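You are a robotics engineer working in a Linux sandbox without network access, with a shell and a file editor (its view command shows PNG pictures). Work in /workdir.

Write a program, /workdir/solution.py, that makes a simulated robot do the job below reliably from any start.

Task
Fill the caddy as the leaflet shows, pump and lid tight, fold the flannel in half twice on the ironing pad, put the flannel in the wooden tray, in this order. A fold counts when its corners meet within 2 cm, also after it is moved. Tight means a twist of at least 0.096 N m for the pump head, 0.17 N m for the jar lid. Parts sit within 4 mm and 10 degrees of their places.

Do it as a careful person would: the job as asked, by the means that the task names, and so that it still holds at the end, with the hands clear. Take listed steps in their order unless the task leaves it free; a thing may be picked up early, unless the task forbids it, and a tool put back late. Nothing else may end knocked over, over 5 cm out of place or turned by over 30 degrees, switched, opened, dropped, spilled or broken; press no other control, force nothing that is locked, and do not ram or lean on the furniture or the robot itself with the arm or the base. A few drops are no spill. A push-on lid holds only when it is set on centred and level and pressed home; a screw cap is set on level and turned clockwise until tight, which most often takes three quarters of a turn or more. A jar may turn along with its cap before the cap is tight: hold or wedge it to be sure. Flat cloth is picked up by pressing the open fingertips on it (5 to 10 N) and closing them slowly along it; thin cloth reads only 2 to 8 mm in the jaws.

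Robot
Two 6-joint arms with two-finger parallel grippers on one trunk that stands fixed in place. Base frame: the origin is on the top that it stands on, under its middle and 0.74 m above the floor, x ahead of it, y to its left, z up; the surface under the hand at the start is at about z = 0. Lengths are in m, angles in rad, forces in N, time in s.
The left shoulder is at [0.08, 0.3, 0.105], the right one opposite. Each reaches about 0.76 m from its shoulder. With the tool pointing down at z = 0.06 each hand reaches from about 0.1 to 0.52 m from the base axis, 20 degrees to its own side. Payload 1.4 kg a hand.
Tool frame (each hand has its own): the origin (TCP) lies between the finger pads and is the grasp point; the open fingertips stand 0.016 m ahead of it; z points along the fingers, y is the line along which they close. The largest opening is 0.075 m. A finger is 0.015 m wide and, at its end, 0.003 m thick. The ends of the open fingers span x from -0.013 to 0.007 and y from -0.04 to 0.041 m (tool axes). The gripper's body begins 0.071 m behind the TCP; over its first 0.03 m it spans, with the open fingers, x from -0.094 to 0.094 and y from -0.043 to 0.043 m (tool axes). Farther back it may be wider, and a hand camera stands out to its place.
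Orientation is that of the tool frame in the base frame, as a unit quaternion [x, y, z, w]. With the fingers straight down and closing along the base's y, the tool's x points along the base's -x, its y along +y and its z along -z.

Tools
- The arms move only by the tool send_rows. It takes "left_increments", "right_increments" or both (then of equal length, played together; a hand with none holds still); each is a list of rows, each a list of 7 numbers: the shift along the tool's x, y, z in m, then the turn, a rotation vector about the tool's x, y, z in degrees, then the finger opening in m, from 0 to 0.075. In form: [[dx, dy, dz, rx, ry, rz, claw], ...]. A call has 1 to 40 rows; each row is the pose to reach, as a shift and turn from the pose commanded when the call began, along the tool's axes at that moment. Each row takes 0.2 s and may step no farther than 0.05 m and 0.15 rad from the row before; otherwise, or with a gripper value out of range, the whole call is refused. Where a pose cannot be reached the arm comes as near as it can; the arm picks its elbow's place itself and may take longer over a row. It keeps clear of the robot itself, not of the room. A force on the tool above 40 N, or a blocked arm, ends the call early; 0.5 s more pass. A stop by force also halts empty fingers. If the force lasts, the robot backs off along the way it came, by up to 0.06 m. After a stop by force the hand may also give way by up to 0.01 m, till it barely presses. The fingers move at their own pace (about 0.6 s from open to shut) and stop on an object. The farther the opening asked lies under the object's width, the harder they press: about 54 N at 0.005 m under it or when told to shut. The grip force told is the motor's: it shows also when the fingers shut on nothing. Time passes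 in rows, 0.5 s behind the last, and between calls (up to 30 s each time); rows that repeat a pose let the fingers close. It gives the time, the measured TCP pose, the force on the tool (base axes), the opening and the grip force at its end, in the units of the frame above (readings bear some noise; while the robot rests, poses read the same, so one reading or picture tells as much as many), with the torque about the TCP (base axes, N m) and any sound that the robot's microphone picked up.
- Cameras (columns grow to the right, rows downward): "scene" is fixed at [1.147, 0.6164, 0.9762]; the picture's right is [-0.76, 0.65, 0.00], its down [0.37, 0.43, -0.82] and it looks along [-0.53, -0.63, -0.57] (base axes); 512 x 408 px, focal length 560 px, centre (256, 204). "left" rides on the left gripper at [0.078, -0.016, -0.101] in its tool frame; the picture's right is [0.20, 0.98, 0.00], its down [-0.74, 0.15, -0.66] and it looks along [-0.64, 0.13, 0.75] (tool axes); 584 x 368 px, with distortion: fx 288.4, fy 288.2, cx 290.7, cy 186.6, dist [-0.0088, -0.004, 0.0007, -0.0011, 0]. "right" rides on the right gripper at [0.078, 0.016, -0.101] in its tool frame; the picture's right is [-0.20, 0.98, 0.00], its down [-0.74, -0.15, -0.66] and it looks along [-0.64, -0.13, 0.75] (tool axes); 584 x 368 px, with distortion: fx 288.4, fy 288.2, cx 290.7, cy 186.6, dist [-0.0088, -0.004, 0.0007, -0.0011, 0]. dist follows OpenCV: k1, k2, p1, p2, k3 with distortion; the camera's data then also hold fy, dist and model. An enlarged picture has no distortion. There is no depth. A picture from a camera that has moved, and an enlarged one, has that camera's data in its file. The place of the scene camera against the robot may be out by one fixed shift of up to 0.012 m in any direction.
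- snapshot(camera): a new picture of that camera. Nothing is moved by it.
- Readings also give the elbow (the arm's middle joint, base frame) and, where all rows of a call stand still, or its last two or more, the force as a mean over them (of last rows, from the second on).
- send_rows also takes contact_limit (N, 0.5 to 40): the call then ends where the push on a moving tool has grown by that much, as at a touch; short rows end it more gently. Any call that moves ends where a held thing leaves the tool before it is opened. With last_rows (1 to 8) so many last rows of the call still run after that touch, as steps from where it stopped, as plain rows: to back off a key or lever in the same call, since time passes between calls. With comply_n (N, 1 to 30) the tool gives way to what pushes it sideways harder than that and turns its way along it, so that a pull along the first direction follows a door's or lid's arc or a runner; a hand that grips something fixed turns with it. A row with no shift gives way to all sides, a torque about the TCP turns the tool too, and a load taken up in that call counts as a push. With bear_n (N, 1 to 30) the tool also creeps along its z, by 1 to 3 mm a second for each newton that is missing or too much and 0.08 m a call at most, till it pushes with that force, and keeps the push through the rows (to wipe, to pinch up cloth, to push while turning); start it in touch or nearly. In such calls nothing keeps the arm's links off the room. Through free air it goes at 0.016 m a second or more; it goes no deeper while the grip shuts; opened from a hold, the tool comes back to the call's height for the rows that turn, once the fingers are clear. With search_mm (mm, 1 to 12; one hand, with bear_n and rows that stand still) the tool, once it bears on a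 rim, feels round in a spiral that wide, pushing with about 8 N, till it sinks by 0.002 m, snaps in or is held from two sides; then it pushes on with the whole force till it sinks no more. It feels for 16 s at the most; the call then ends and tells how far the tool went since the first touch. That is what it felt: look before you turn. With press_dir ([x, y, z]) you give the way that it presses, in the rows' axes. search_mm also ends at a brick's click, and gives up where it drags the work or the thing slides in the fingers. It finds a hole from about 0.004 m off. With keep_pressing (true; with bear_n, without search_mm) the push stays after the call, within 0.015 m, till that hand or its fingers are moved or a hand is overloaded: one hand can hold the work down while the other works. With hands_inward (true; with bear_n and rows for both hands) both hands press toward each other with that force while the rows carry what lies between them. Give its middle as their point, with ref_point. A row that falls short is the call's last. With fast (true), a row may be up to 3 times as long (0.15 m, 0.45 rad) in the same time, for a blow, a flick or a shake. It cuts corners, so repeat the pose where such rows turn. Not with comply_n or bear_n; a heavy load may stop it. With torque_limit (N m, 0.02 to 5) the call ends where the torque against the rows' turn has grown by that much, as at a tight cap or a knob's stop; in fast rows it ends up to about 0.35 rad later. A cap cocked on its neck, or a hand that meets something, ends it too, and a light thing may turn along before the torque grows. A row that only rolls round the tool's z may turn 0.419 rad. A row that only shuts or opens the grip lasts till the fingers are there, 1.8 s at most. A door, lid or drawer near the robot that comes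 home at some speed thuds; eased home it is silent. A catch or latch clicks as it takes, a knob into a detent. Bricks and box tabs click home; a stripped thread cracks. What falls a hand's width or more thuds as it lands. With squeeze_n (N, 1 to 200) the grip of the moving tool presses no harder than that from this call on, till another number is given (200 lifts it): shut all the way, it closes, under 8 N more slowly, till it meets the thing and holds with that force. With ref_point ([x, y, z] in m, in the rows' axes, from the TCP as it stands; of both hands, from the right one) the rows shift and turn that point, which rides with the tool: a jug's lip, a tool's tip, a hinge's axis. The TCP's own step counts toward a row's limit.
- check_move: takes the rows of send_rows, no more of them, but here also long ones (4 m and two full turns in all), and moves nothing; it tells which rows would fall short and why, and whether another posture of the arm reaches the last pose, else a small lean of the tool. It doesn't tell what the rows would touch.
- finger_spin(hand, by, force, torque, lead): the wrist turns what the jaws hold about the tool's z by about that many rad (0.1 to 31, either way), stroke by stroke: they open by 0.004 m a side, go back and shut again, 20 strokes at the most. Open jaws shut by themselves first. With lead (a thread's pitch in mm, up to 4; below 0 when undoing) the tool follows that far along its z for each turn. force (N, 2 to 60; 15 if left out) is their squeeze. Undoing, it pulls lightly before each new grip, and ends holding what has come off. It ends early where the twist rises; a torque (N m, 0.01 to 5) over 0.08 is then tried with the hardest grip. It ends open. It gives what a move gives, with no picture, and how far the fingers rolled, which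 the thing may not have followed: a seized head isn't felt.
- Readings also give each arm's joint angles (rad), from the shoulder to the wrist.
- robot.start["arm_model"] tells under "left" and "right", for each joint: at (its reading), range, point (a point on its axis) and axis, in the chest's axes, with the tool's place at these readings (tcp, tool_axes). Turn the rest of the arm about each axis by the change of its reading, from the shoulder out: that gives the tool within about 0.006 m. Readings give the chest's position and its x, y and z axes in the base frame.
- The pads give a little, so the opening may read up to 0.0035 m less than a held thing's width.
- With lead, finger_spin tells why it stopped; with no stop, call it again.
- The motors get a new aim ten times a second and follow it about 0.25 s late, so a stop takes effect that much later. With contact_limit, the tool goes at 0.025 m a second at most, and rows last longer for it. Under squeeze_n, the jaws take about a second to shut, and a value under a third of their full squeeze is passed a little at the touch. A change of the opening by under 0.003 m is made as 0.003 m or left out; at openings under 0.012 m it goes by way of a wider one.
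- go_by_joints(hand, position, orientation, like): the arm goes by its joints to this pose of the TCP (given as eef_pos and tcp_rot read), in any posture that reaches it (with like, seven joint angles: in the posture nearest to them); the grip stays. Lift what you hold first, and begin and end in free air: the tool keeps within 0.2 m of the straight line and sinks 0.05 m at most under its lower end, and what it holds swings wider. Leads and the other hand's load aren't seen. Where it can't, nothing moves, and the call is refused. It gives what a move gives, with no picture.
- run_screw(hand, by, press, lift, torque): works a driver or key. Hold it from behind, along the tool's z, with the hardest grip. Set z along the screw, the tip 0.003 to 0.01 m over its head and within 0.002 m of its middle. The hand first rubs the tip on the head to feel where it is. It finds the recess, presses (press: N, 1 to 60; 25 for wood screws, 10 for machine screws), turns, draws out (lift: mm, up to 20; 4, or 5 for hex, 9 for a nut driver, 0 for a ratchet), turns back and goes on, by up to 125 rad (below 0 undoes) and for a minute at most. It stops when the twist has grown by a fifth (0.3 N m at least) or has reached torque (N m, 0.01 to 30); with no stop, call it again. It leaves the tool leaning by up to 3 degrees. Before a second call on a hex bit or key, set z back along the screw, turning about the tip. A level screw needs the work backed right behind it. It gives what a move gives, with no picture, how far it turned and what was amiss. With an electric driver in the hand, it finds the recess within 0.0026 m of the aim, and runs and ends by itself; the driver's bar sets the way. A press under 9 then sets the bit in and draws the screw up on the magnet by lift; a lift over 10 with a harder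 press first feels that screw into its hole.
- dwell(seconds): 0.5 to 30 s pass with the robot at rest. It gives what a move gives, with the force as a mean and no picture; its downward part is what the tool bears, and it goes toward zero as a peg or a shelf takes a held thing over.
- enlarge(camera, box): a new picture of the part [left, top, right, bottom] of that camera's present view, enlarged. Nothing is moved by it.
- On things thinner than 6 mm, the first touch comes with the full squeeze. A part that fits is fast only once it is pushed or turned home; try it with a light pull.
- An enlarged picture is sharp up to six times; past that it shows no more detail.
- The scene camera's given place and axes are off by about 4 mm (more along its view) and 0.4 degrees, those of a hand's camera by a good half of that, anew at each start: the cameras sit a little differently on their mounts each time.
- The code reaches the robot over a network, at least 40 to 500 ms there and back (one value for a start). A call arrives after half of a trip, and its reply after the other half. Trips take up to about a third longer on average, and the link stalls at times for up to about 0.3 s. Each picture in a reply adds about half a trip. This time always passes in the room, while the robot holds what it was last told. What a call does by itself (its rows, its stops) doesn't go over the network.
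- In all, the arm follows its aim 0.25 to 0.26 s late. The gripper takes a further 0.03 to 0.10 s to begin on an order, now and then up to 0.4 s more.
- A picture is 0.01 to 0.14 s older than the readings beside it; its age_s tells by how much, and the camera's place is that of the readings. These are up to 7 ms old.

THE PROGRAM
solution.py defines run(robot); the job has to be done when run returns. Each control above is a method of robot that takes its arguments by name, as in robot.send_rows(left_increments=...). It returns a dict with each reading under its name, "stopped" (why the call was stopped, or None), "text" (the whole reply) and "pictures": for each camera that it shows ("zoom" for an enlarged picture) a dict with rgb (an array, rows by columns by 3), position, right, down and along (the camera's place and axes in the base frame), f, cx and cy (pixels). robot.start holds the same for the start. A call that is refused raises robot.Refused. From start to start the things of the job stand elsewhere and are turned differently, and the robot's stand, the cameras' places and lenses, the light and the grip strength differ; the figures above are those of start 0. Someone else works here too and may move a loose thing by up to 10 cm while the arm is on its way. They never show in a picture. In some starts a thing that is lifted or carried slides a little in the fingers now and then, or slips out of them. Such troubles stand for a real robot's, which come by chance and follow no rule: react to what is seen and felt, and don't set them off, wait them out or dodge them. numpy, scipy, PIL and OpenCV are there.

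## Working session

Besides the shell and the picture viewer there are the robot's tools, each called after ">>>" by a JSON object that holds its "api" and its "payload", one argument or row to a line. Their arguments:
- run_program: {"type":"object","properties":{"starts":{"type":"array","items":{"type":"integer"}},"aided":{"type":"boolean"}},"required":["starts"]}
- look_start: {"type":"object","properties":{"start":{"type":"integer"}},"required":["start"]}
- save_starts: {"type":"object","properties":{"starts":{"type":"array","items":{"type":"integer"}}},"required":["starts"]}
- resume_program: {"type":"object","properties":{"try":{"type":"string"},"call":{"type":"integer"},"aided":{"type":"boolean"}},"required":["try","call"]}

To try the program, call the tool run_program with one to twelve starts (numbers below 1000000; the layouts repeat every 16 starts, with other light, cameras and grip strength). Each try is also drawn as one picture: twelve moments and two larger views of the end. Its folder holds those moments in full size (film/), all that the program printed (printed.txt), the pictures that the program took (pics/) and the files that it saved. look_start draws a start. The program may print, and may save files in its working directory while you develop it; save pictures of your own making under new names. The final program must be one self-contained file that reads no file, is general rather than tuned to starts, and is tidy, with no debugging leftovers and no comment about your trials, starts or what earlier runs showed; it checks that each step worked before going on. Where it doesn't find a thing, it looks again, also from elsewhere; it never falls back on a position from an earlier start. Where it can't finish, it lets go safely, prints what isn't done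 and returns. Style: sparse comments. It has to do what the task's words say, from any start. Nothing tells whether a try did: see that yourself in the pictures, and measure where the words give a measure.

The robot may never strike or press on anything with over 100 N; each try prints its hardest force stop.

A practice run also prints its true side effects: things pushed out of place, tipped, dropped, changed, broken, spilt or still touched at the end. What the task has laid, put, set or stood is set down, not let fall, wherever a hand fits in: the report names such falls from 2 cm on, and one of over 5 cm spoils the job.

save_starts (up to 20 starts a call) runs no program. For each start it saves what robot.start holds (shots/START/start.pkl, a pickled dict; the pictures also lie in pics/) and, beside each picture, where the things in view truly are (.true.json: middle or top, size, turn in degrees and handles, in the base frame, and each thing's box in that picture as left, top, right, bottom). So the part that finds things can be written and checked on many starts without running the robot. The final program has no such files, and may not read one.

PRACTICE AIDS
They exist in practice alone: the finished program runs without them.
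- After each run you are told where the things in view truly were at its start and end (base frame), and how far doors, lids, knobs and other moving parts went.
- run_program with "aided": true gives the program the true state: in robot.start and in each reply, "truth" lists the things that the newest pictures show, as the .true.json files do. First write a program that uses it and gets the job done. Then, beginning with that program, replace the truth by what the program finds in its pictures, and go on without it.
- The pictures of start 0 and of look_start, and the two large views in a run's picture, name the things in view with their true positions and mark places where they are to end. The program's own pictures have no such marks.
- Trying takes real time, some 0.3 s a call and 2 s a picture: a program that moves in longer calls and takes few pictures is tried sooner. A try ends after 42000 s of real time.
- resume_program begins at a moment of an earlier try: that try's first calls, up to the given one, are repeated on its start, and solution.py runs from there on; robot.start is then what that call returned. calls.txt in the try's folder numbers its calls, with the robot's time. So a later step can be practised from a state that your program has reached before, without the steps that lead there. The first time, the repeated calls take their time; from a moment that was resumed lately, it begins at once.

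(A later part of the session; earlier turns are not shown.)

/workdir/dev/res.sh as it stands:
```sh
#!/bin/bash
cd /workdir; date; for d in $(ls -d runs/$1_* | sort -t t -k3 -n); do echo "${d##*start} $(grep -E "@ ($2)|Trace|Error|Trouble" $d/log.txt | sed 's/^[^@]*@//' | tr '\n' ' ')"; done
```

>>> {"api": "run_program", "payload": {
  "starts": [132,133,134,135,136,137,138,139,140,141,142,143],
  "aided": true
}}

```text
start 132: the program ran to its end; ended at 980 s after 602 calls; force stops 0; side effects: none; picture: runs/045_start132/film.png
truly, at the start (base frame, m): dispenser bottle middle [0.33, -0.739, 0.049], turned 98.0 degrees; hand cream jar middle [0.321, -0.55, 0.021], turned 84.0 degrees; tealight holder middle [0.414, -0.646, 0.017], turned 94.0 degrees; red tealight middle [0.411, -0.562, 0.008], turned 96.0 degrees; amber glass shade middle [0.42, -0.48, 0.028], turned 79.0 degrees; soap dish middle [0.501, -0.695, 0.008], turned 161.0 degrees; slatted soap rest middle [0.335, -0.472, 0.008], turned 90.0 degrees; honey soap middle [0.505, -0.492, 0.011], turned -162.0 degrees; pump head middle [0.339, -0.631, 0.051], turned 87.0 degrees; jar lid middle [0.413, -0.769, 0.007], turned 82.0 degrees; flannel middle [0.31, -0.254, 0.025], its own corners [[0.457, -0.399, 0.026], [0.455, -0.118, 0.027], [0.172, -0.114, 0.025], [0.173, -0.396, 0.025]], 100% lying open; ironing pad top [0.311, -0.255, 0.022], turned 88.0 degrees; wooden tray top [0.363, 0.072, 0.005], turned 78.0 degrees; bamboo caddy middle [0.23, -0.615, 0.009], turned 90.0 degrees; caddy leaflet middle [0.022, -0.671, 0.133], turned 99.0 degrees; pump block middle [0.333, -0.63, 0.027], turned 87.0 degrees
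truly, at the end (base frame, m): dispenser bottle middle [0.227, -0.714, 0.055], turned 67.0 degrees; hand cream jar middle [0.23, -0.648, 0.027], turned -50.0 degrees; tealight holder middle [0.228, -0.582, 0.023], turned 19.0 degrees; amber glass shade middle [0.228, -0.581, 0.06], turned 85.0 degrees; soap dish middle [0.228, -0.51, 0.014], turned -90.0 degrees; slatted soap rest middle [0.227, -0.51, 0.025], turned 90.0 degrees; honey soap middle [0.226, -0.51, 0.044], turned 89.0 degrees; pump head middle [0.234, -0.714, 0.088], turned 90.0 degrees; jar lid middle [0.23, -0.648, 0.045], turned 132.0 degrees; flannel middle [0.377, 0.102, 0.02], its own corners [[0.342, 0.179, 0.021], [0.341, 0.18, 0.015], [0.336, 0.18, 0.008], [0.339, 0.174, 0.037]], 26% lying open; ironing pad top [0.311, -0.255, 0.022], turned 88.0 degrees; wooden tray top [0.363, 0.073, 0.005], turned 78.0 degrees; ironing pad middle [0.311, -0.255, 0.011], turned 88.0 degrees; wooden tray middle [0.363, 0.073, 0.015], turned 78.0 degrees; bamboo caddy middle [0.229, -0.613, 0.009], turned 90.0 degrees; pump block middle [0.332, -0.631, 0.027], turned 87.0 degrees

start 133: the program ran to its end; ended at 1020 s after 581 calls; force stops 0; side effects: none; picture: runs/045_start133/film.png
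truly, at the start (base frame, m): dispenser bottle middle [0.344, -0.704, 0.049], turned 110.0 degrees; hand cream jar middle [0.33, -0.542, 0.021], turned 86.0 degrees; tealight holder middle [0.422, -0.648, 0.017], turned 89.0 degrees; red tealight middle [0.437, -0.567, 0.008], turned 52.0 degrees; amber glass shade middle [0.429, -0.47, 0.028], turned 73.0 degrees; soap dish middle [0.502, -0.695, 0.008], turned -170.0 degrees; slatted soap rest middle [0.338, -0.457, 0.008], turned 84.0 degrees; honey soap middle [0.513, -0.497, 0.011], turned 167.0 degrees; pump head middle [0.348, -0.619, 0.051], turned 93.0 degrees; jar lid middle [0.423, -0.746, 0.007], turned 97.0 degrees; flannel middle [0.309, -0.246, 0.025], its own corners [[0.465, -0.381, 0.026], [0.446, -0.101, 0.027], [0.162, -0.115, 0.025], [0.181, -0.396, 0.025]], 100% lying open; ironing pad top [0.31, -0.247, 0.022], turned 91.0 degrees; wooden tray top [0.295, 0.084, 0.005], turned 77.0 degrees; bamboo caddy middle [0.23, -0.615, 0.009], turned 90.0 degrees; pump block middle [0.342, -0.619, 0.027], turned 93.0 degrees; caddy leaflet middle [0.002, -0.656, 0.133], turned 100.0 degrees
truly, at the end (base frame, m): dispenser bottle middle [0.228, -0.716, 0.055], turned 110.0 degrees; hand cream jar middle [0.23, -0.648, 0.027], turned -48.0 degrees; tealight holder middle [0.229, -0.582, 0.023], turned 21.0 degrees; amber glass shade middle [0.229, -0.58, 0.06], turned 51.0 degrees; soap dish middle [0.229, -0.51, 0.014], turned -91.0 degrees; slatted soap rest middle [0.229, -0.51, 0.025], turned 89.0 degrees; honey soap middle [0.229, -0.51, 0.044], turned 89.0 degrees; pump head middle [0.234, -0.716, 0.088], turned 89.0 degrees; jar lid middle [0.23, -0.648, 0.045], turned 151.0 degrees;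 flannel middle [0.294, 0.074, 0.02], its own corners [[0.241, 0.153, 0.022], [0.241, 0.146, 0.015], [0.234, 0.142, 0.008], [0.238, 0.139, 0.031]], 27% lying open; ironing pad top [0.31, -0.247, 0.022], turned 91.0 degrees; wooden tray top [0.295, 0.084, 0.005], turned 77.0 degrees; ironing pad middle [0.31, -0.247, 0.011], turned 91.0 degrees; wooden tray middle [0.295, 0.084, 0.015], turned 77.0 degrees; bamboo caddy middle [0.229, -0.613, 0.009], turned 90.0 degrees; pump block middle [0.342, -0.619, 0.027], turned 93.0 degrees

start 134: the program ran to its end; ended at 1290 s after 720 calls; force stops 0; side effects: none; picture: runs/045_start134/film.png
truly, at the start (base frame, m): dispenser bottle middle [0.325, -0.703, 0.049], turned 98.0 degrees; hand cream jar middle [0.335, -0.545, 0.021], turned 90.0 degrees; tealight holder middle [0.416, -0.648, 0.017], turned 94.0 degrees; red tealight middle [0.46, -0.57, 0.008], turned 87.0 degrees; amber glass shade middle [0.431, -0.503, 0.028], turned 94.0 degrees; soap dish middle [0.505, -0.705, 0.008], turned -176.0 degrees; slatted soap rest middle [0.351, -0.48, 0.008], turned 89.0 degrees; honey soap middle [0.505, -0.487, 0.011], turned -163.0 degrees; pump head middle [0.327, -0.621, 0.051], turned 89.0 degrees; jar lid middle [0.415, -0.758, 0.007], turned 102.0 degrees; flannel middle [0.305, -0.259, 0.025], its own corners [[0.457, -0.4, 0.026], [0.447, -0.119, 0.027], [0.163, -0.124, 0.025], [0.173, -0.405, 0.025]], 100% lying open; ironing pad top [0.307, -0.261, 0.022], turned 90.0 degrees; wooden tray top [0.304, 0.09, 0.005], turned 118.0 degrees; bamboo caddy middle [0.23, -0.615, 0.009], turned 90.0 degrees; caddy leaflet middle [0.065, -0.688, 0.133], turned 89.0 degrees; pump block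 middle [0.321, -0.621, 0.027], turned 89.0 degrees
truly, at the end (base frame, m): dispenser bottle middle [0.227, -0.798, 0.055], turned 90.0 degrees; hand cream jar middle [0.22, -0.731, 0.036], turned -10.0 degrees; tealight holder middle [0.21, -0.665, 0.023], turned 122.0 degrees; amber glass shade middle [0.209, -0.664, 0.06], turned 116.0 degrees; soap dish middle [0.203, -0.594, 0.014], turned 97.0 degrees; slatted soap rest middle [0.202, -0.593, 0.025], turned 97.0 degrees; honey soap middle [0.201, -0.594, 0.044], turned 96.0 degrees; pump head middle [0.233, -0.798, 0.088], turned 91.0 degrees; jar lid middle [0.22, -0.714, 0.042], turned 177.0 degrees; flannel middle [0.292, 0.119, 0.02], its own corners [[0.208, 0.158, 0.02], [0.209, 0.156, 0.014], [0.208, 0.147, 0.008], [0.214, 0.145, 0.028]], 27% lying open; ironing pad top [0.307, -0.261, 0.022], turned 90.0 degrees; wooden tray top [0.301, 0.095, 0.005], turned 117.0 degrees; ironing pad middle [0.307, -0.261, 0.011], turned 90.0 degrees; wooden tray middle [0.301, 0.095, 0.015], turned 117.0 degrees; pump block middle [0.321, -0.621, 0.027], turned 89.0 degrees; caddy leaflet middle [0.031, -0.683, 0.133], turned 85.0 degrees

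start 135: the program ran to its end; ended at 981 s after 623 calls; force stops 0; side effects: none; picture: runs/045_start135/film.png
truly, at the start (base frame, m): dispenser bottle middle [0.333, -0.716, 0.049], turned 86.0 degrees; hand cream jar middle [0.352, -0.552, 0.021], turned 91.0 degrees; tealight holder middle [0.409, -0.647, 0.017], turned 85.0 degrees; red tealight middle [0.414, -0.581, 0.008], turned 95.0 degrees; amber glass shade middle [0.431, -0.51, 0.028], turned 100.0 degrees; soap dish middle [0.496, -0.726, 0.008], turned 179.0 degrees; slatted soap rest middle [0.351, -0.488, 0.008], turned 92.0 degrees; honey soap middle [0.514, -0.53, 0.011], turned 173.0 degrees; pump head middle [0.327, -0.627, 0.051], turned 90.0 degrees; jar lid middle [0.41, -0.717, 0.007], turned 90.0 degrees; flannel middle [0.294, -0.261, 0.025], its own corners [[0.449, -0.398, 0.026], [0.432, -0.117, 0.027], [0.149, -0.129, 0.025], [0.165, -0.41, 0.025]], 100% lying open; ironing pad top [0.295, -0.262, 0.022], turned 91.0 degrees; wooden tray top [0.348, 0.072, 0.005], turned 123.0 degrees; bamboo caddy middle [0.23, -0.615, 0.009], turned 90.0 degrees; pump block middle [0.321, -0.627, 0.027], turned 90.0 degrees; caddy leaflet middle [0.011, -0.652, 0.133], turned 90.0 degrees
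truly, at the end (base frame, m): dispenser bottle middle [0.228, -0.715, 0.055], turned 73.0 degrees; hand cream jar middle [0.229, -0.647, 0.027], turned 43.0 degrees; tealight holder middle [0.228, -0.582, 0.023], turned 45.0 degrees; amber glass shade middle [0.227, -0.582, 0.06], turned 92.0 degrees; soap dish middle [0.228, -0.51, 0.014], turned -90.0 degrees; slatted soap rest middle [0.227, -0.509, 0.025], turned 90.0 degrees; honey soap middle [0.227, -0.509, 0.044], turned 90.0 degrees; pump head middle [0.235, -0.715, 0.088], turned 91.0 degrees; jar lid middle [0.229, -0.647, 0.045], turned 72.0 degrees; flannel middle [0.32, 0.079, 0.019], its own corners [[0.226, 0.119, 0.008], [0.259, 0.118, 0.008], [0.257, 0.022, 0.051], [0.224, 0.101, 0.01]], 32% lying open; ironing pad top [0.297, -0.276, 0.022], turned 91.0 degrees; wooden tray top [0.344, 0.077, 0.005], turned 122.0 degrees; ironing pad middle [0.297, -0.276, 0.011], turned 91.0 degrees; wooden tray middle [0.344, 0.077, 0.015], turned 122.0 degrees; bamboo caddy middle [0.229, -0.613, 0.009], turned 90.0 degrees; pump block middle [0.32, -0.627, 0.027], turned 90.0 degrees

start 136: the program ran to its end; ended at 878 s after 602 calls; force stops 0; side effects: none; picture: runs/045_start136/film.png
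truly, at the start (base frame, m): dispenser bottle middle [0.334, -0.735, 0.049], turned 72.0 degrees; hand cream jar middle [0.324, -0.549, 0.021], turned 89.0 degrees; tealight holder middle [0.42, -0.645, 0.017], turned 90.0 degrees; red tealight middle [0.389, -0.557, 0.008], turned 92.0 degrees; amber glass shade middle [0.503, -0.478, 0.028], turned 102.0 degrees; soap dish middle [0.5, -0.672, 0.008], turned -174.0 degrees; slatted soap rest middle [0.368, -0.467, 0.008], turned 83.0 degrees; honey soap middle [0.499, -0.572, 0.011], turned 177.0 degrees; pump head middle [0.338, -0.639, 0.051], turned 97.0 degrees; jar lid middle [0.447, -0.761, 0.007], turned 76.0 degrees; flannel middle [0.331, -0.259, 0.025], its own corners [[0.482, -0.399, 0.026], [0.472, -0.118, 0.027], [0.188, -0.123, 0.025], [0.198, -0.405, 0.025]], 100% lying open; ironing pad top [0.332, -0.26, 0.022], turned 90.0 degrees; wooden tray top [0.367, 0.056, 0.005], turned 73.0 degrees; bamboo caddy middle [0.23, -0.615, 0.009], turned 90.0 degrees; caddy leaflet middle [0.011, -0.67, 0.133], turned 95.0 degrees; pump block middle [0.332, -0.639, 0.027], turned 97.0 degrees
truly, at the end (base frame, m): dispenser bottle middle [0.228, -0.713, 0.055], turned 51.0 degrees; hand cream jar middle [0.229, -0.647, 0.027], turned -167.0 degrees; tealight holder middle [0.226, -0.581, 0.023], turned 53.0 degrees; red tealight middle [0.226, -0.581, 0.04], turned 99.0 degrees; amber glass shade middle [0.227, -0.58, 0.06], turned 88.0 degrees; soap dish middle [0.225, -0.51, 0.014], turned -90.0 degrees; slatted soap rest middle [0.225, -0.509, 0.025], turned 90.0 degrees; honey soap middle [0.226, -0.506, 0.044], turned 90.0 degrees; pump head middle [0.235, -0.713, 0.088], turned 91.0 degrees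; jar lid middle [0.229, -0.647, 0.045], turned -8.0 degrees; flannel middle [0.391, 0.083, 0.017], its own corners [[0.347, 0.164, 0.023], [0.347, 0.165, 0.017], [0.346, 0.162, 0.008], [0.343, 0.154, 0.032]], 27% lying open; ironing pad top [0.332, -0.26, 0.022], turned 90.0 degrees; wooden tray top [0.367, 0.056, 0.005], turned 73.0 degrees; ironing pad middle [0.332, -0.26, 0.011], turned 90.0 degrees; wooden tray middle [0.367, 0.056, 0.015], turned 73.0 degrees; bamboo caddy middle [0.227, -0.612, 0.009], turned 90.0 degrees

start 137: the program ran to its end; ended at 1192 s after 638 calls; force stops 0; side effects: none; picture: runs/045_start137/film.png
truly, at the start (base frame, m): dispenser bottle middle [0.281, -0.802, 0.049], turned 83.0 degrees; hand cream jar middle [0.271, -0.609, 0.021], turned 88.0 degrees; tealight holder middle [0.365, -0.698, 0.017], turned 89.0 degrees; red tealight middle [0.369, -0.622, 0.008], turned 78.0 degrees; amber glass shade middle [0.383, -0.537, 0.028], turned 81.0 degrees; soap dish middle [0.45, -0.766, 0.008], turned 173.0 degrees; slatted soap rest middle [0.281, -0.537, 0.008], turned 84.0 degrees; honey soap middle [0.441, -0.649, 0.011], turned 157.0 degrees; pump head middle [0.292, -0.682, 0.051], turned 92.0 degrees; jar lid middle [0.369, -0.805, 0.007], turned 70.0 degrees; flannel middle [0.312, -0.304, 0.025], its own corners [[0.474, -0.432, 0.026], [0.442, -0.153, 0.027], [0.159, -0.181, 0.025], [0.191, -0.46, 0.025]], 100% lying open; ironing pad top [0.313, -0.305, 0.022], turned 94.0 degrees; wooden tray top [0.19, 0.039, 0.005], turned 94.0 degrees; bamboo caddy middle [0.18, -0.665, 0.009], turned 90.0 degrees; caddy leaflet middle [-0.083, -0.624, 0.133], turned 91.0 degrees; pump block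 middle [0.285, -0.682, 0.027], turned 92.0 degrees
truly, at the end (base frame, m): dispenser bottle middle [0.184, -0.767, 0.055], turned 55.0 degrees; hand cream jar middle [0.183, -0.701, 0.027], turned 168.0 degrees; tealight holder middle [0.179, -0.633, 0.023], turned 23.0 degrees; red tealight middle [0.179, -0.633, 0.04], turned 64.0 degrees; amber glass shade middle [0.18, -0.634, 0.06], turned 149.0 degrees; soap dish middle [0.18, -0.564, 0.014], turned -89.0 degrees; slatted soap rest middle [0.181, -0.563, 0.025], turned 91.0 degrees; honey soap middle [0.18, -0.563, 0.044], turned 91.0 degrees; pump head middle [0.19, -0.767, 0.088], turned 92.0 degrees; jar lid middle [0.183, -0.701, 0.045], turned 85.0 degrees; flannel middle [0.202, 0.072, 0.021], its own corners [[0.144, 0.136, 0.021], [0.141, 0.136, 0.015], [0.142, 0.136, 0.008], [0.147, 0.134, 0.037]], 26% lying open; ironing pad top [0.313, -0.305, 0.022], turned 94.0 degrees; wooden tray top [0.19, 0.04, 0.005], turned 94.0 degrees; ironing pad middle [0.313, -0.305, 0.011], turned 94.0 degrees; wooden tray middle [0.19, 0.04, 0.015], turned 94.0 degrees; bamboo caddy middle [0.181, -0.664, 0.009], turned 91.0 degrees

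start 138: the program ran to its end; ended at 910 s after 623 calls; force stops 0; side effects: none; picture: runs/045_start138/film.png
truly, at the start (base frame, m): dispenser bottle middle [0.279, -0.804, 0.049], turned 103.0 degrees; hand cream jar middle [0.3, -0.628, 0.021], turned 100.0 degrees; tealight holder middle [0.37, -0.695, 0.017], turned 90.0 degrees; red tealight middle [0.432, -0.601, 0.008], turned 97.0 degrees; amber glass shade middle [0.373, -0.519, 0.028], turned 116.0 degrees; soap dish middle [0.449, -0.786, 0.008], turned -176.0 degrees; slatted soap rest middle [0.285, -0.504, 0.008], turned 93.0 degrees; honey soap middle [0.456, -0.527, 0.011], turned -179.0 degrees; pump head middle [0.29, -0.717, 0.051], turned 106.0 degrees; jar lid middle [0.376, -0.803, 0.007], turned 87.0 degrees; flannel middle [0.322, -0.287, 0.025], its own corners [[0.473, -0.428, 0.026], [0.463, -0.147, 0.027], [0.179, -0.151, 0.025], [0.189, -0.433, 0.025]], 100% lying open; ironing pad top [0.323, -0.288, 0.022], turned 90.0 degrees; wooden tray top [0.339, 0.036, 0.005], turned 94.0 degrees; bamboo caddy middle [0.18, -0.665, 0.009], turned 90.0 degrees; caddy leaflet middle [-0.031, -0.724, 0.133], turned 90.0 degrees; pump block middle [0.284, -0.718, 0.027], turned 106.0 degrees
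truly, at the end (base frame, m): dispenser bottle middle [0.176, -0.76, 0.055], turned 66.0 degrees; hand cream jar middle [0.179, -0.692, 0.027], turned -111.0 degrees; tealight holder middle [0.18, -0.627, 0.023], turned 4.0 degrees; amber glass shade middle [0.18, -0.626, 0.06], turned 175.0 degrees; soap dish middle [0.179, -0.555, 0.014], turned -91.0 degrees; slatted soap rest middle [0.179, -0.554, 0.025], turned 89.0 degrees; honey soap middle [0.179, -0.554, 0.044], turned 89.0 degrees; pump head middle [0.182, -0.759, 0.088], turned 100.0 degrees; jar lid middle [0.179, -0.692, 0.045], turned 119.0 degrees; flannel middle [0.339, 0.074, 0.021], its own corners [[0.268, 0.134, 0.022], [0.276, 0.135, 0.017], [0.268, 0.13, 0.008], [0.279, 0.126, 0.032]], 26% lying open; ironing pad top [0.323, -0.288, 0.022], turned 90.0 degrees; wooden tray top [0.339, 0.039, 0.005], turned 93.0 degrees; ironing pad middle [0.323, -0.288, 0.011], turned 90.0 degrees; wooden tray middle [0.339, 0.039, 0.015], turned 93.0 degrees; bamboo caddy middle [0.178, -0.657, 0.009], turned 89.0 degrees; pump block middle [0.284, -0.718, 0.027], turned 106.0 degrees

start 139: the program ran to its end; ended at 948 s after 620 calls; force stops 0; side effects: none; picture: runs/045_start139/film.png
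truly, at the start (base frame, m): dispenser bottle middle [0.325, -0.72, 0.049], turned 103.0 degrees; hand cream jar middle [0.332, -0.559, 0.021], turned 92.0 degrees; tealight holder middle [0.42, -0.645, 0.017], turned 90.0 degrees; red tealight middle [0.42, -0.585, 0.008], turned 90.0 degrees; amber glass shade middle [0.428, -0.519, 0.028], turned 86.0 degrees; soap dish middle [0.499, -0.674, 0.008], turned 168.0 degrees; slatted soap rest middle [0.342, -0.484, 0.008], turned 73.0 degrees; honey soap middle [0.509, -0.532, 0.011], turned 176.0 degrees; pump head middle [0.33, -0.64, 0.051], turned 94.0 degrees; jar lid middle [0.413, -0.727, 0.007], turned 91.0 degrees; flannel middle [0.331, -0.239, 0.025], its own corners [[0.479, -0.384, 0.026], [0.476, -0.102, 0.027], [0.192, -0.101, 0.025], [0.195, -0.382, 0.025]], 100% lying open; ironing pad top [0.332, -0.241, 0.022], turned 88.0 degrees; wooden tray top [0.266, 0.085, 0.005], turned 79.0 degrees; bamboo caddy middle [0.23, -0.615, 0.009], turned 90.0 degrees; caddy leaflet middle [0.048, -0.641, 0.133], turned 92.0 degrees; pump block middle [0.324, -0.641, 0.027], turned 94.0 degrees
truly, at the end (base frame, m): dispenser bottle middle [0.224, -0.708, 0.055], turned 101.0 degrees; hand cream jar middle [0.224, -0.64, 0.027], turned -33.0 degrees; tealight holder middle [0.224, -0.575, 0.023], turned 74.0 degrees; amber glass shade middle [0.224, -0.575, 0.06], turned 55.0 degrees; soap dish middle [0.226, -0.504, 0.014], turned -91.0 degrees; slatted soap rest middle [0.227, -0.503, 0.025], turned 89.0 degrees; honey soap middle [0.226, -0.504, 0.044], turned 89.0 degrees; pump head middle [0.23, -0.708, 0.088], turned 91.0 degrees; jar lid middle [0.224, -0.64, 0.045], turned 144.0 degrees; flannel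 middle [0.266, 0.113, 0.023], its own corners [[0.231, 0.192, 0.018], [0.235, 0.191, 0.015], [0.237, 0.181, 0.009], [0.231, 0.187, 0.047]], 25% lying open; ironing pad top [0.332, -0.241, 0.022], turned 88.0 degrees; wooden tray top [0.266, 0.085, 0.005], turned 79.0 degrees; ironing pad middle [0.332, -0.241, 0.011], turned 88.0 degrees; wooden tray middle [0.266, 0.085, 0.015], turned 79.0 degrees; bamboo caddy middle [0.225, -0.606, 0.009], turned 89.0 degrees; caddy leaflet middle [0.048, -0.641, 0.133], turned 92.0 degrees

start 140: the program ran to its end; ended at 1078 s after 647 calls; force stops 0; side effects: none; picture: runs/045_start140/film.png
truly, at the start (base frame, m): dispenser bottle middle [0.296, -0.75, 0.049], turned 95.0 degrees; hand cream jar middle [0.277, -0.589, 0.021], turned 87.0 degrees; tealight holder middle [0.37, -0.695, 0.017], turned 90.0 degrees; red tealight middle [0.465, -0.555, 0.008], turned 90.0 degrees; amber glass shade middle [0.394, -0.552, 0.028], turned 97.0 degrees; soap dish middle [0.447, -0.75, 0.008], turned -168.0 degrees; slatted soap rest middle [0.285, -0.522, 0.008], turned 90.0 degrees; honey soap middle [0.45, -0.641, 0.011], turned 178.0 degrees; pump head middle [0.285, -0.668, 0.051], turned 82.0 degrees; jar lid middle [0.341, -0.822, 0.007], turned 100.0 degrees; flannel middle [0.309, -0.305, 0.025], its own corners [[0.464, -0.442, 0.026], [0.446, -0.161, 0.027], [0.163, -0.174, 0.025], [0.181, -0.455, 0.025]], 100% lying open; ironing pad top [0.31, -0.306, 0.022], turned 91.0 degrees; wooden tray top [0.226, 0.045, 0.005], turned 119.0 degrees; caddy leaflet middle [-0.034, -0.693, 0.133], turned 90.0 degrees; bamboo caddy middle [0.18, -0.665, 0.009], turned 90.0 degrees; pump block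 middle [0.279, -0.667, 0.027], turned 82.0 degrees
truly, at the end (base frame, m): dispenser bottle middle [0.174, -0.757, 0.055], turned 77.0 degrees; hand cream jar middle [0.175, -0.689, 0.027], turned -115.0 degrees; tealight holder middle [0.176, -0.623, 0.023], turned 35.0 degrees; amber glass shade middle [0.175, -0.622, 0.06], turned 81.0 degrees; soap dish middle [0.179, -0.553, 0.014], turned 88.0 degrees; slatted soap rest middle [0.179, -0.552, 0.025], turned 88.0 degrees; honey soap middle [0.179, -0.551, 0.044], turned 88.0 degrees; pump head middle [0.18, -0.758, 0.088], turned 85.0 degrees; jar lid middle [0.175, -0.689, 0.045], turned 115.0 degrees; flannel middle [0.217, 0.08, 0.02], its own corners [[0.126, 0.106, 0.023], [0.137, 0.115, 0.019], [0.128, 0.101, 0.008], [0.141, 0.116, 0.029]], 27% lying open; ironing pad top [0.31, -0.306, 0.022], turned 91.0 degrees; wooden tray top [0.224, 0.049, 0.005], turned 119.0 degrees; ironing pad middle [0.31, -0.306, 0.011], turned 91.0 degrees; wooden tray middle [0.224, 0.049, 0.015], turned 119.0 degrees; bamboo caddy middle [0.175, -0.654, 0.009], turned 89.0 degrees; pump block middle [0.279, -0.667, 0.027], turned 82.0 degrees

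start 141: the program ran to its end; ended at 1050 s after 618 calls; force stops 0; side effects: none; picture: runs/045_start141/film.png
truly, at the start (base frame, m): dispenser bottle middle [0.327, -0.731, 0.049], turned 75.0 degrees; hand cream jar middle [0.342, -0.544, 0.021], turned 77.0 degrees; tealight holder middle [0.42, -0.644, 0.017], turned 90.0 degrees; red tealight middle [0.459, -0.579, 0.008], turned 81.0 degrees; amber glass shade middle [0.416, -0.506, 0.028], turned 93.0 degrees; soap dish middle [0.513, -0.672, 0.008], turned 180.0 degrees; slatted soap rest middle [0.335, -0.472, 0.008], turned 90.0 degrees; honey soap middle [0.494, -0.478, 0.011], turned 160.0 degrees; pump head middle [0.348, -0.644, 0.051], turned 77.0 degrees; jar lid middle [0.429, -0.731, 0.007], turned 112.0 degrees; flannel middle [0.327, -0.246, 0.025], its own corners [[0.476, -0.388, 0.026], [0.469, -0.107, 0.027], [0.186, -0.109, 0.025], [0.193, -0.39, 0.025]], 100% lying open; ironing pad top [0.328, -0.247, 0.022], turned 89.0 degrees; wooden tray top [0.328, 0.091, 0.005], turned 60.0 degrees; bamboo caddy middle [0.23, -0.615, 0.009], turned 90.0 degrees; caddy leaflet middle [0.05, -0.693, 0.133], turned 94.0 degrees; pump block middle [0.342, -0.643, 0.027], turned 77.0 degrees
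truly, at the end (base frame, m): dispenser bottle middle [0.228, -0.714, 0.055], turned 37.0 degrees; hand cream jar middle [0.228, -0.647, 0.027], turned 42.0 degrees; tealight holder middle [0.228, -0.58, 0.023], turned 0.0 degrees; amber glass shade middle [0.227, -0.579, 0.06], turned 55.0 degrees; soap dish middle [0.228, -0.509, 0.014], turned -90.0 degrees; slatted soap rest middle [0.227, -0.508, 0.025], turned 90.0 degrees; honey soap middle [0.227, -0.506, 0.044], turned 90.0 degrees; pump head middle [0.234, -0.715, 0.088], turned 87.0 degrees; jar lid middle [0.228, -0.647, 0.045], turned 138.0 degrees; flannel middle [0.356, 0.11, 0.022], its own corners [[0.345, 0.198, 0.029], [0.353, 0.198, 0.034], [0.351, 0.193, 0.011], [0.348, 0.186, 0.042]], 27% lying open; ironing pad top [0.328, -0.247, 0.022], turned 89.0 degrees; wooden tray top [0.329, 0.095, 0.005], turned 60.0 degrees; ironing pad middle [0.328, -0.247, 0.011], turned 89.0 degrees; wooden tray middle [0.329, 0.095, 0.015], turned 60.0 degrees; bamboo caddy middle [0.229, -0.611, 0.009], turned 90.0 degrees; pump block middle [0.342, -0.642, 0.027], turned 77.0 degrees

start 142: the program ran to its end; ended at 1505 s after 991 calls; force stops 0; side effects: none; picture: runs/045_start142/film.png
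truly, at the start (base frame, m): dispenser bottle middle [0.34, -0.752, 0.049], turned 106.0 degrees; hand cream jar middle [0.338, -0.577, 0.021], turned 111.0 degrees; tealight holder middle [0.423, -0.645, 0.017], turned 91.0 degrees; red tealight middle [0.419, -0.579, 0.008], turned 81.0 degrees; amber glass shade middle [0.466, -0.486, 0.028], turned 71.0 degrees; soap dish middle [0.498, -0.698, 0.008], turned 174.0 degrees; slatted soap rest middle [0.347, -0.487, 0.008], turned 115.0 degrees; honey soap middle [0.495, -0.581, 0.011], turned -172.0 degrees; pump head middle [0.347, -0.679, 0.051], turned 88.0 degrees; jar lid middle [0.422, -0.748, 0.007], turned 93.0 degrees; flannel middle [0.329, -0.242, 0.025], its own corners [[0.487, -0.376, 0.026], [0.465, -0.096, 0.027], [0.181, -0.113, 0.025], [0.203, -0.394, 0.025]], 100% lying open; ironing pad top [0.331, -0.243, 0.022], turned 92.0 degrees; wooden tray top [0.28, 0.1, 0.005], turned 70.0 degrees; bamboo caddy middle [0.23, -0.615, 0.009], turned 90.0 degrees; pump block middle [0.34, -0.679, 0.027], turned 88.0 degrees; caddy leaflet middle [-0.006, -0.641, 0.133], turned 83.0 degrees
truly, at the end (base frame, m): dispenser bottle middle [0.221, -0.673, 0.041], turned 12.0 degrees; hand cream jar middle [0.224, -0.586, 0.027], turned -62.0 degrees; tealight holder middle [0.221, -0.52, 0.023], turned 10.0 degrees; amber glass shade middle [0.22, -0.52, 0.06], turned 40.0 degrees; soap dish middle [0.234, -0.119, 0.033], turned -16.0 degrees; slatted soap rest middle [0.347, -0.487, 0.008], turned 115.0 degrees; honey soap middle [0.495, -0.581, 0.011], turned -172.0 degrees; pump head middle [0.282, -0.755, 0.013], turned 119.0 degrees; jar lid middle [0.224, -0.586, 0.045], turned 112.0 degrees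; flannel middle [0.282, 0.044, 0.027], its own corners [[0.237, 0.198, 0.008], [0.191, 0.037, 0.008], [0.21, -0.088, 0.024], [0.346, -0.025, 0.033]], 38% lying open; ironing pad top [0.331, -0.244, 0.022], turned 92.0 degrees; wooden tray top [0.281, 0.106, 0.005], turned 71.0 degrees; ironing pad middle [0.331, -0.244, 0.011], turned 92.0 degrees; wooden tray middle [0.281, 0.106, 0.015], turned 71.0 degrees; bamboo caddy middle [0.223, -0.551, 0.009], turned 92.0 degrees; caddy leaflet middle [-0.006, -0.641, 0.133], turned 83.0 degrees
Not done: the pump (the pump does not get tight).
Not done: the dish (not found: bottle, dish).
Not done: the rest (its base is missing).
Not done: the soap (its base is missing).
Not done: the flannel (the flannel does not lie folded in the tray).

start 143: the program ran to its end; ended at 1205 s after 714 calls; force stops 0; side effects: none; picture: runs/045_start143/film.png
truly, at the start (base frame, m): dispenser bottle middle [0.281, -0.749, 0.049], turned 91.0 degrees; hand cream jar middle [0.273, -0.589, 0.021], turned 89.0 degrees; tealight holder middle [0.364, -0.697, 0.017], turned 86.0 degrees; red tealight middle [0.387, -0.636, 0.008], turned 89.0 degrees; amber glass shade middle [0.378, -0.568, 0.028], turned 98.0 degrees; soap dish middle [0.459, -0.74, 0.008], turned 177.0 degrees; slatted soap rest middle [0.284, -0.525, 0.008], turned 90.0 degrees; honey soap middle [0.449, -0.634, 0.011], turned -171.0 degrees; pump head middle [0.29, -0.666, 0.051], turned 91.0 degrees; jar lid middle [0.372, -0.81, 0.007], turned 58.0 degrees; flannel middle [0.299, -0.311, 0.025], its own corners [[0.455, -0.446, 0.026], [0.435, -0.166, 0.027], [0.152, -0.18, 0.025], [0.171, -0.461, 0.025]], 100% lying open;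 ironing pad top [0.3, -0.312, 0.022], turned 92.0 degrees; wooden tray top [0.211, 0.019, 0.005], turned 111.0 degrees; caddy leaflet middle [0.008, -0.746, 0.133], turned 91.0 degrees; bamboo caddy middle [0.18, -0.665, 0.009], turned 90.0 degrees; pump block middle [0.283, -0.666, 0.027], turned 91.0 degrees
truly, at the end (base frame, m): dispenser bottle middle [0.17, -0.75, 0.055], turned 123.0 degrees; hand cream jar middle [0.171, -0.686, 0.027], turned 92.0 degrees; tealight holder middle [0.173, -0.618, 0.023], turned 16.0 degrees; red tealight middle [0.173, -0.618, 0.04], turned -115.0 degrees; amber glass shade middle [0.172, -0.618, 0.06], turned 126.0 degrees; soap dish middle [0.173, -0.547, 0.014], turned -92.0 degrees; slatted soap rest middle [0.174, -0.548, 0.025], turned 88.0 degrees; honey soap middle [0.174, -0.548, 0.044], turned -92.0 degrees; pump head middle [0.177, -0.75, 0.088], turned 89.0 degrees; jar lid middle [0.171, -0.686, 0.045], turned -103.0 degrees; flannel middle [0.21, 0.05, 0.02], its own corners [[0.125, 0.092, 0.021], [0.127, 0.088, 0.015], [0.131, 0.078, 0.008], [0.138, 0.097, 0.027]], 27% lying open; ironing pad top [0.3, -0.312, 0.022], turned 92.0 degrees; wooden tray top [0.211, 0.019, 0.005], turned 111.0 degrees; ironing pad middle [0.3, -0.312, 0.011], turned 92.0 degrees; wooden tray middle [0.211, 0.019, 0.015], turned 111.0 degrees; bamboo caddy middle [0.173, -0.649, 0.009], turned 89.0 degrees
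```

```bash
cd /workdir; ls; ls runs | tail -20; dev/res.sh 045 'END|!!' | cut -c1-400
```

```text
dev
pics
runs
shots
solution.py
src
src_bak_030
src_bak_032
src_bak_033
src_bak_035
src_bak_038
src_bak_040
src_bak_042
src_bak_044
start0
044_start124
044_start125
044_start126
044_start127
044_start128
044_start129
044_start130
044_start131
045_start132
045_start133
045_start134
045_start135
045_start136
045_start137
045_start138
045_start139
045_start140
045_start141
045_start142
045_start143
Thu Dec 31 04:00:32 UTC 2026
132  END bot[-2,1,104] pum[5,1,131] jar[1,1,48] lid[1,1,52] hol[-1,1,39] dis[-1,1,22] res[-2,1,33] tea[-1,2,48] soa[-3,1,54] sha[-1,2,87] nozzle 0 [229,-613]90 
133  END bot[-1,-1,104] pum[5,-1,131] jar[1,1,48] lid[1,1,52] hol[0,1,39] dis[0,1,22] res[0,1,33] tea[0,2,48] soa[0,1,54] sha[0,3,87] nozzle -1 [229,-613]90 
134  END bot[0,-1,104] pum[6,-2,131] jar[2,1,75] lid[4,17,74] hol[0,1,39] dis[2,1,22] res[1,2,33] tea[0,2,48] soa[0,1,54] sha[-1,2,87] nozzle -6 [214,-696]97 
135  END bot[-1,0,104] pum[6,0,131] jar[0,2,48] lid[0,2,52] hol[-1,1,39] dis[-1,1,22] res[-2,2,33] tea[-1,1,48] soa[-2,2,54] sha[-2,1,87] nozzle 1 [229,-613]90 
136  END bot[1,1,104] pum[8,1,131] jar[2,1,48] lid[2,1,52] hol[-1,1,39] dis[-2,0,22] res[-2,1,33] tea[-1,1,48] soa[-1,4,54] sha[0,2,87] nozzle 1 [227,-612]90 
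137  END bot[1,-1,104] pum[7,-1,131] jar[1,-1,48] lid[1,-1,52] hol[-1,1,39] dis[1,-2,22] res[2,-1,33] tea[-1,1,48] soa[1,-1,54] sha[0,0,87] nozzle 1 [181,-664]91 
138  END bot[0,-1,104] pum[6,0,131] jar[2,1,48] lid[2,1,52] hol[1,0,39] dis[-1,0,22] res[-1,1,33] tea[0,1,48] soa[-1,1,54] sha[1,1,87] nozzle 11 [178,-657]89 
139  END bot[1,0,104] pum[7,0,131] jar[0,2,48] lid[0,2,52] hol[-2,1,39] dis[-1,0,22] res[0,1,33] tea[-2,1,48] soa[-1,0,54] sha[-2,1,87] nozzle 2 [225,-606]89 
140  END bot[1,-1,104] pum[7,-2,131] jar[1,1,48] lid[1,1,52] hol[0,1,39] dis[2,-1,22] res[2,0,33] tea[-1,1,48] soa[2,1,54] sha[-1,2,87] nozzle -4 [175,-654]89 
141  END bot[-1,-1,104] pum[5,-2,131] jar[-1,0,48] lid[-1,0,52] hol[-1,1,39] dis[-1,0,22] res[-2,1,33] tea[-1,2,48] soa[-2,3,54] sha[-2,2,87] nozzle -3 [229,-611]90 
142  !! the pump does not get tight  !! the pump does not get tight  !! not found: bottle, dish  !! not found: bottle, dish  !! not found: bottle, dish  !! not found: bottle, dish  !! not found: bottle, dish  !! not found: bottle, dish  !! not found: bottle, dish  !! not found: bottle, dish  !! not found: bottle, dish  END bot[-6,-20,87] pum[52,-104,37] jar[0,1,48] lid[0,1,52] hol[-1,1,39] dis[87,
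143  END bot[-1,1,104] pum[6,1,131] jar[-1,-1,48] lid[-1,-1,52] hol[-1,1,39] dis[-2,0,22] res[-1,-1,33] tea[-1,1,48] soa[-1,-1,54] sha[-2,1,87] nozzle 0 [173,-649]89 
```

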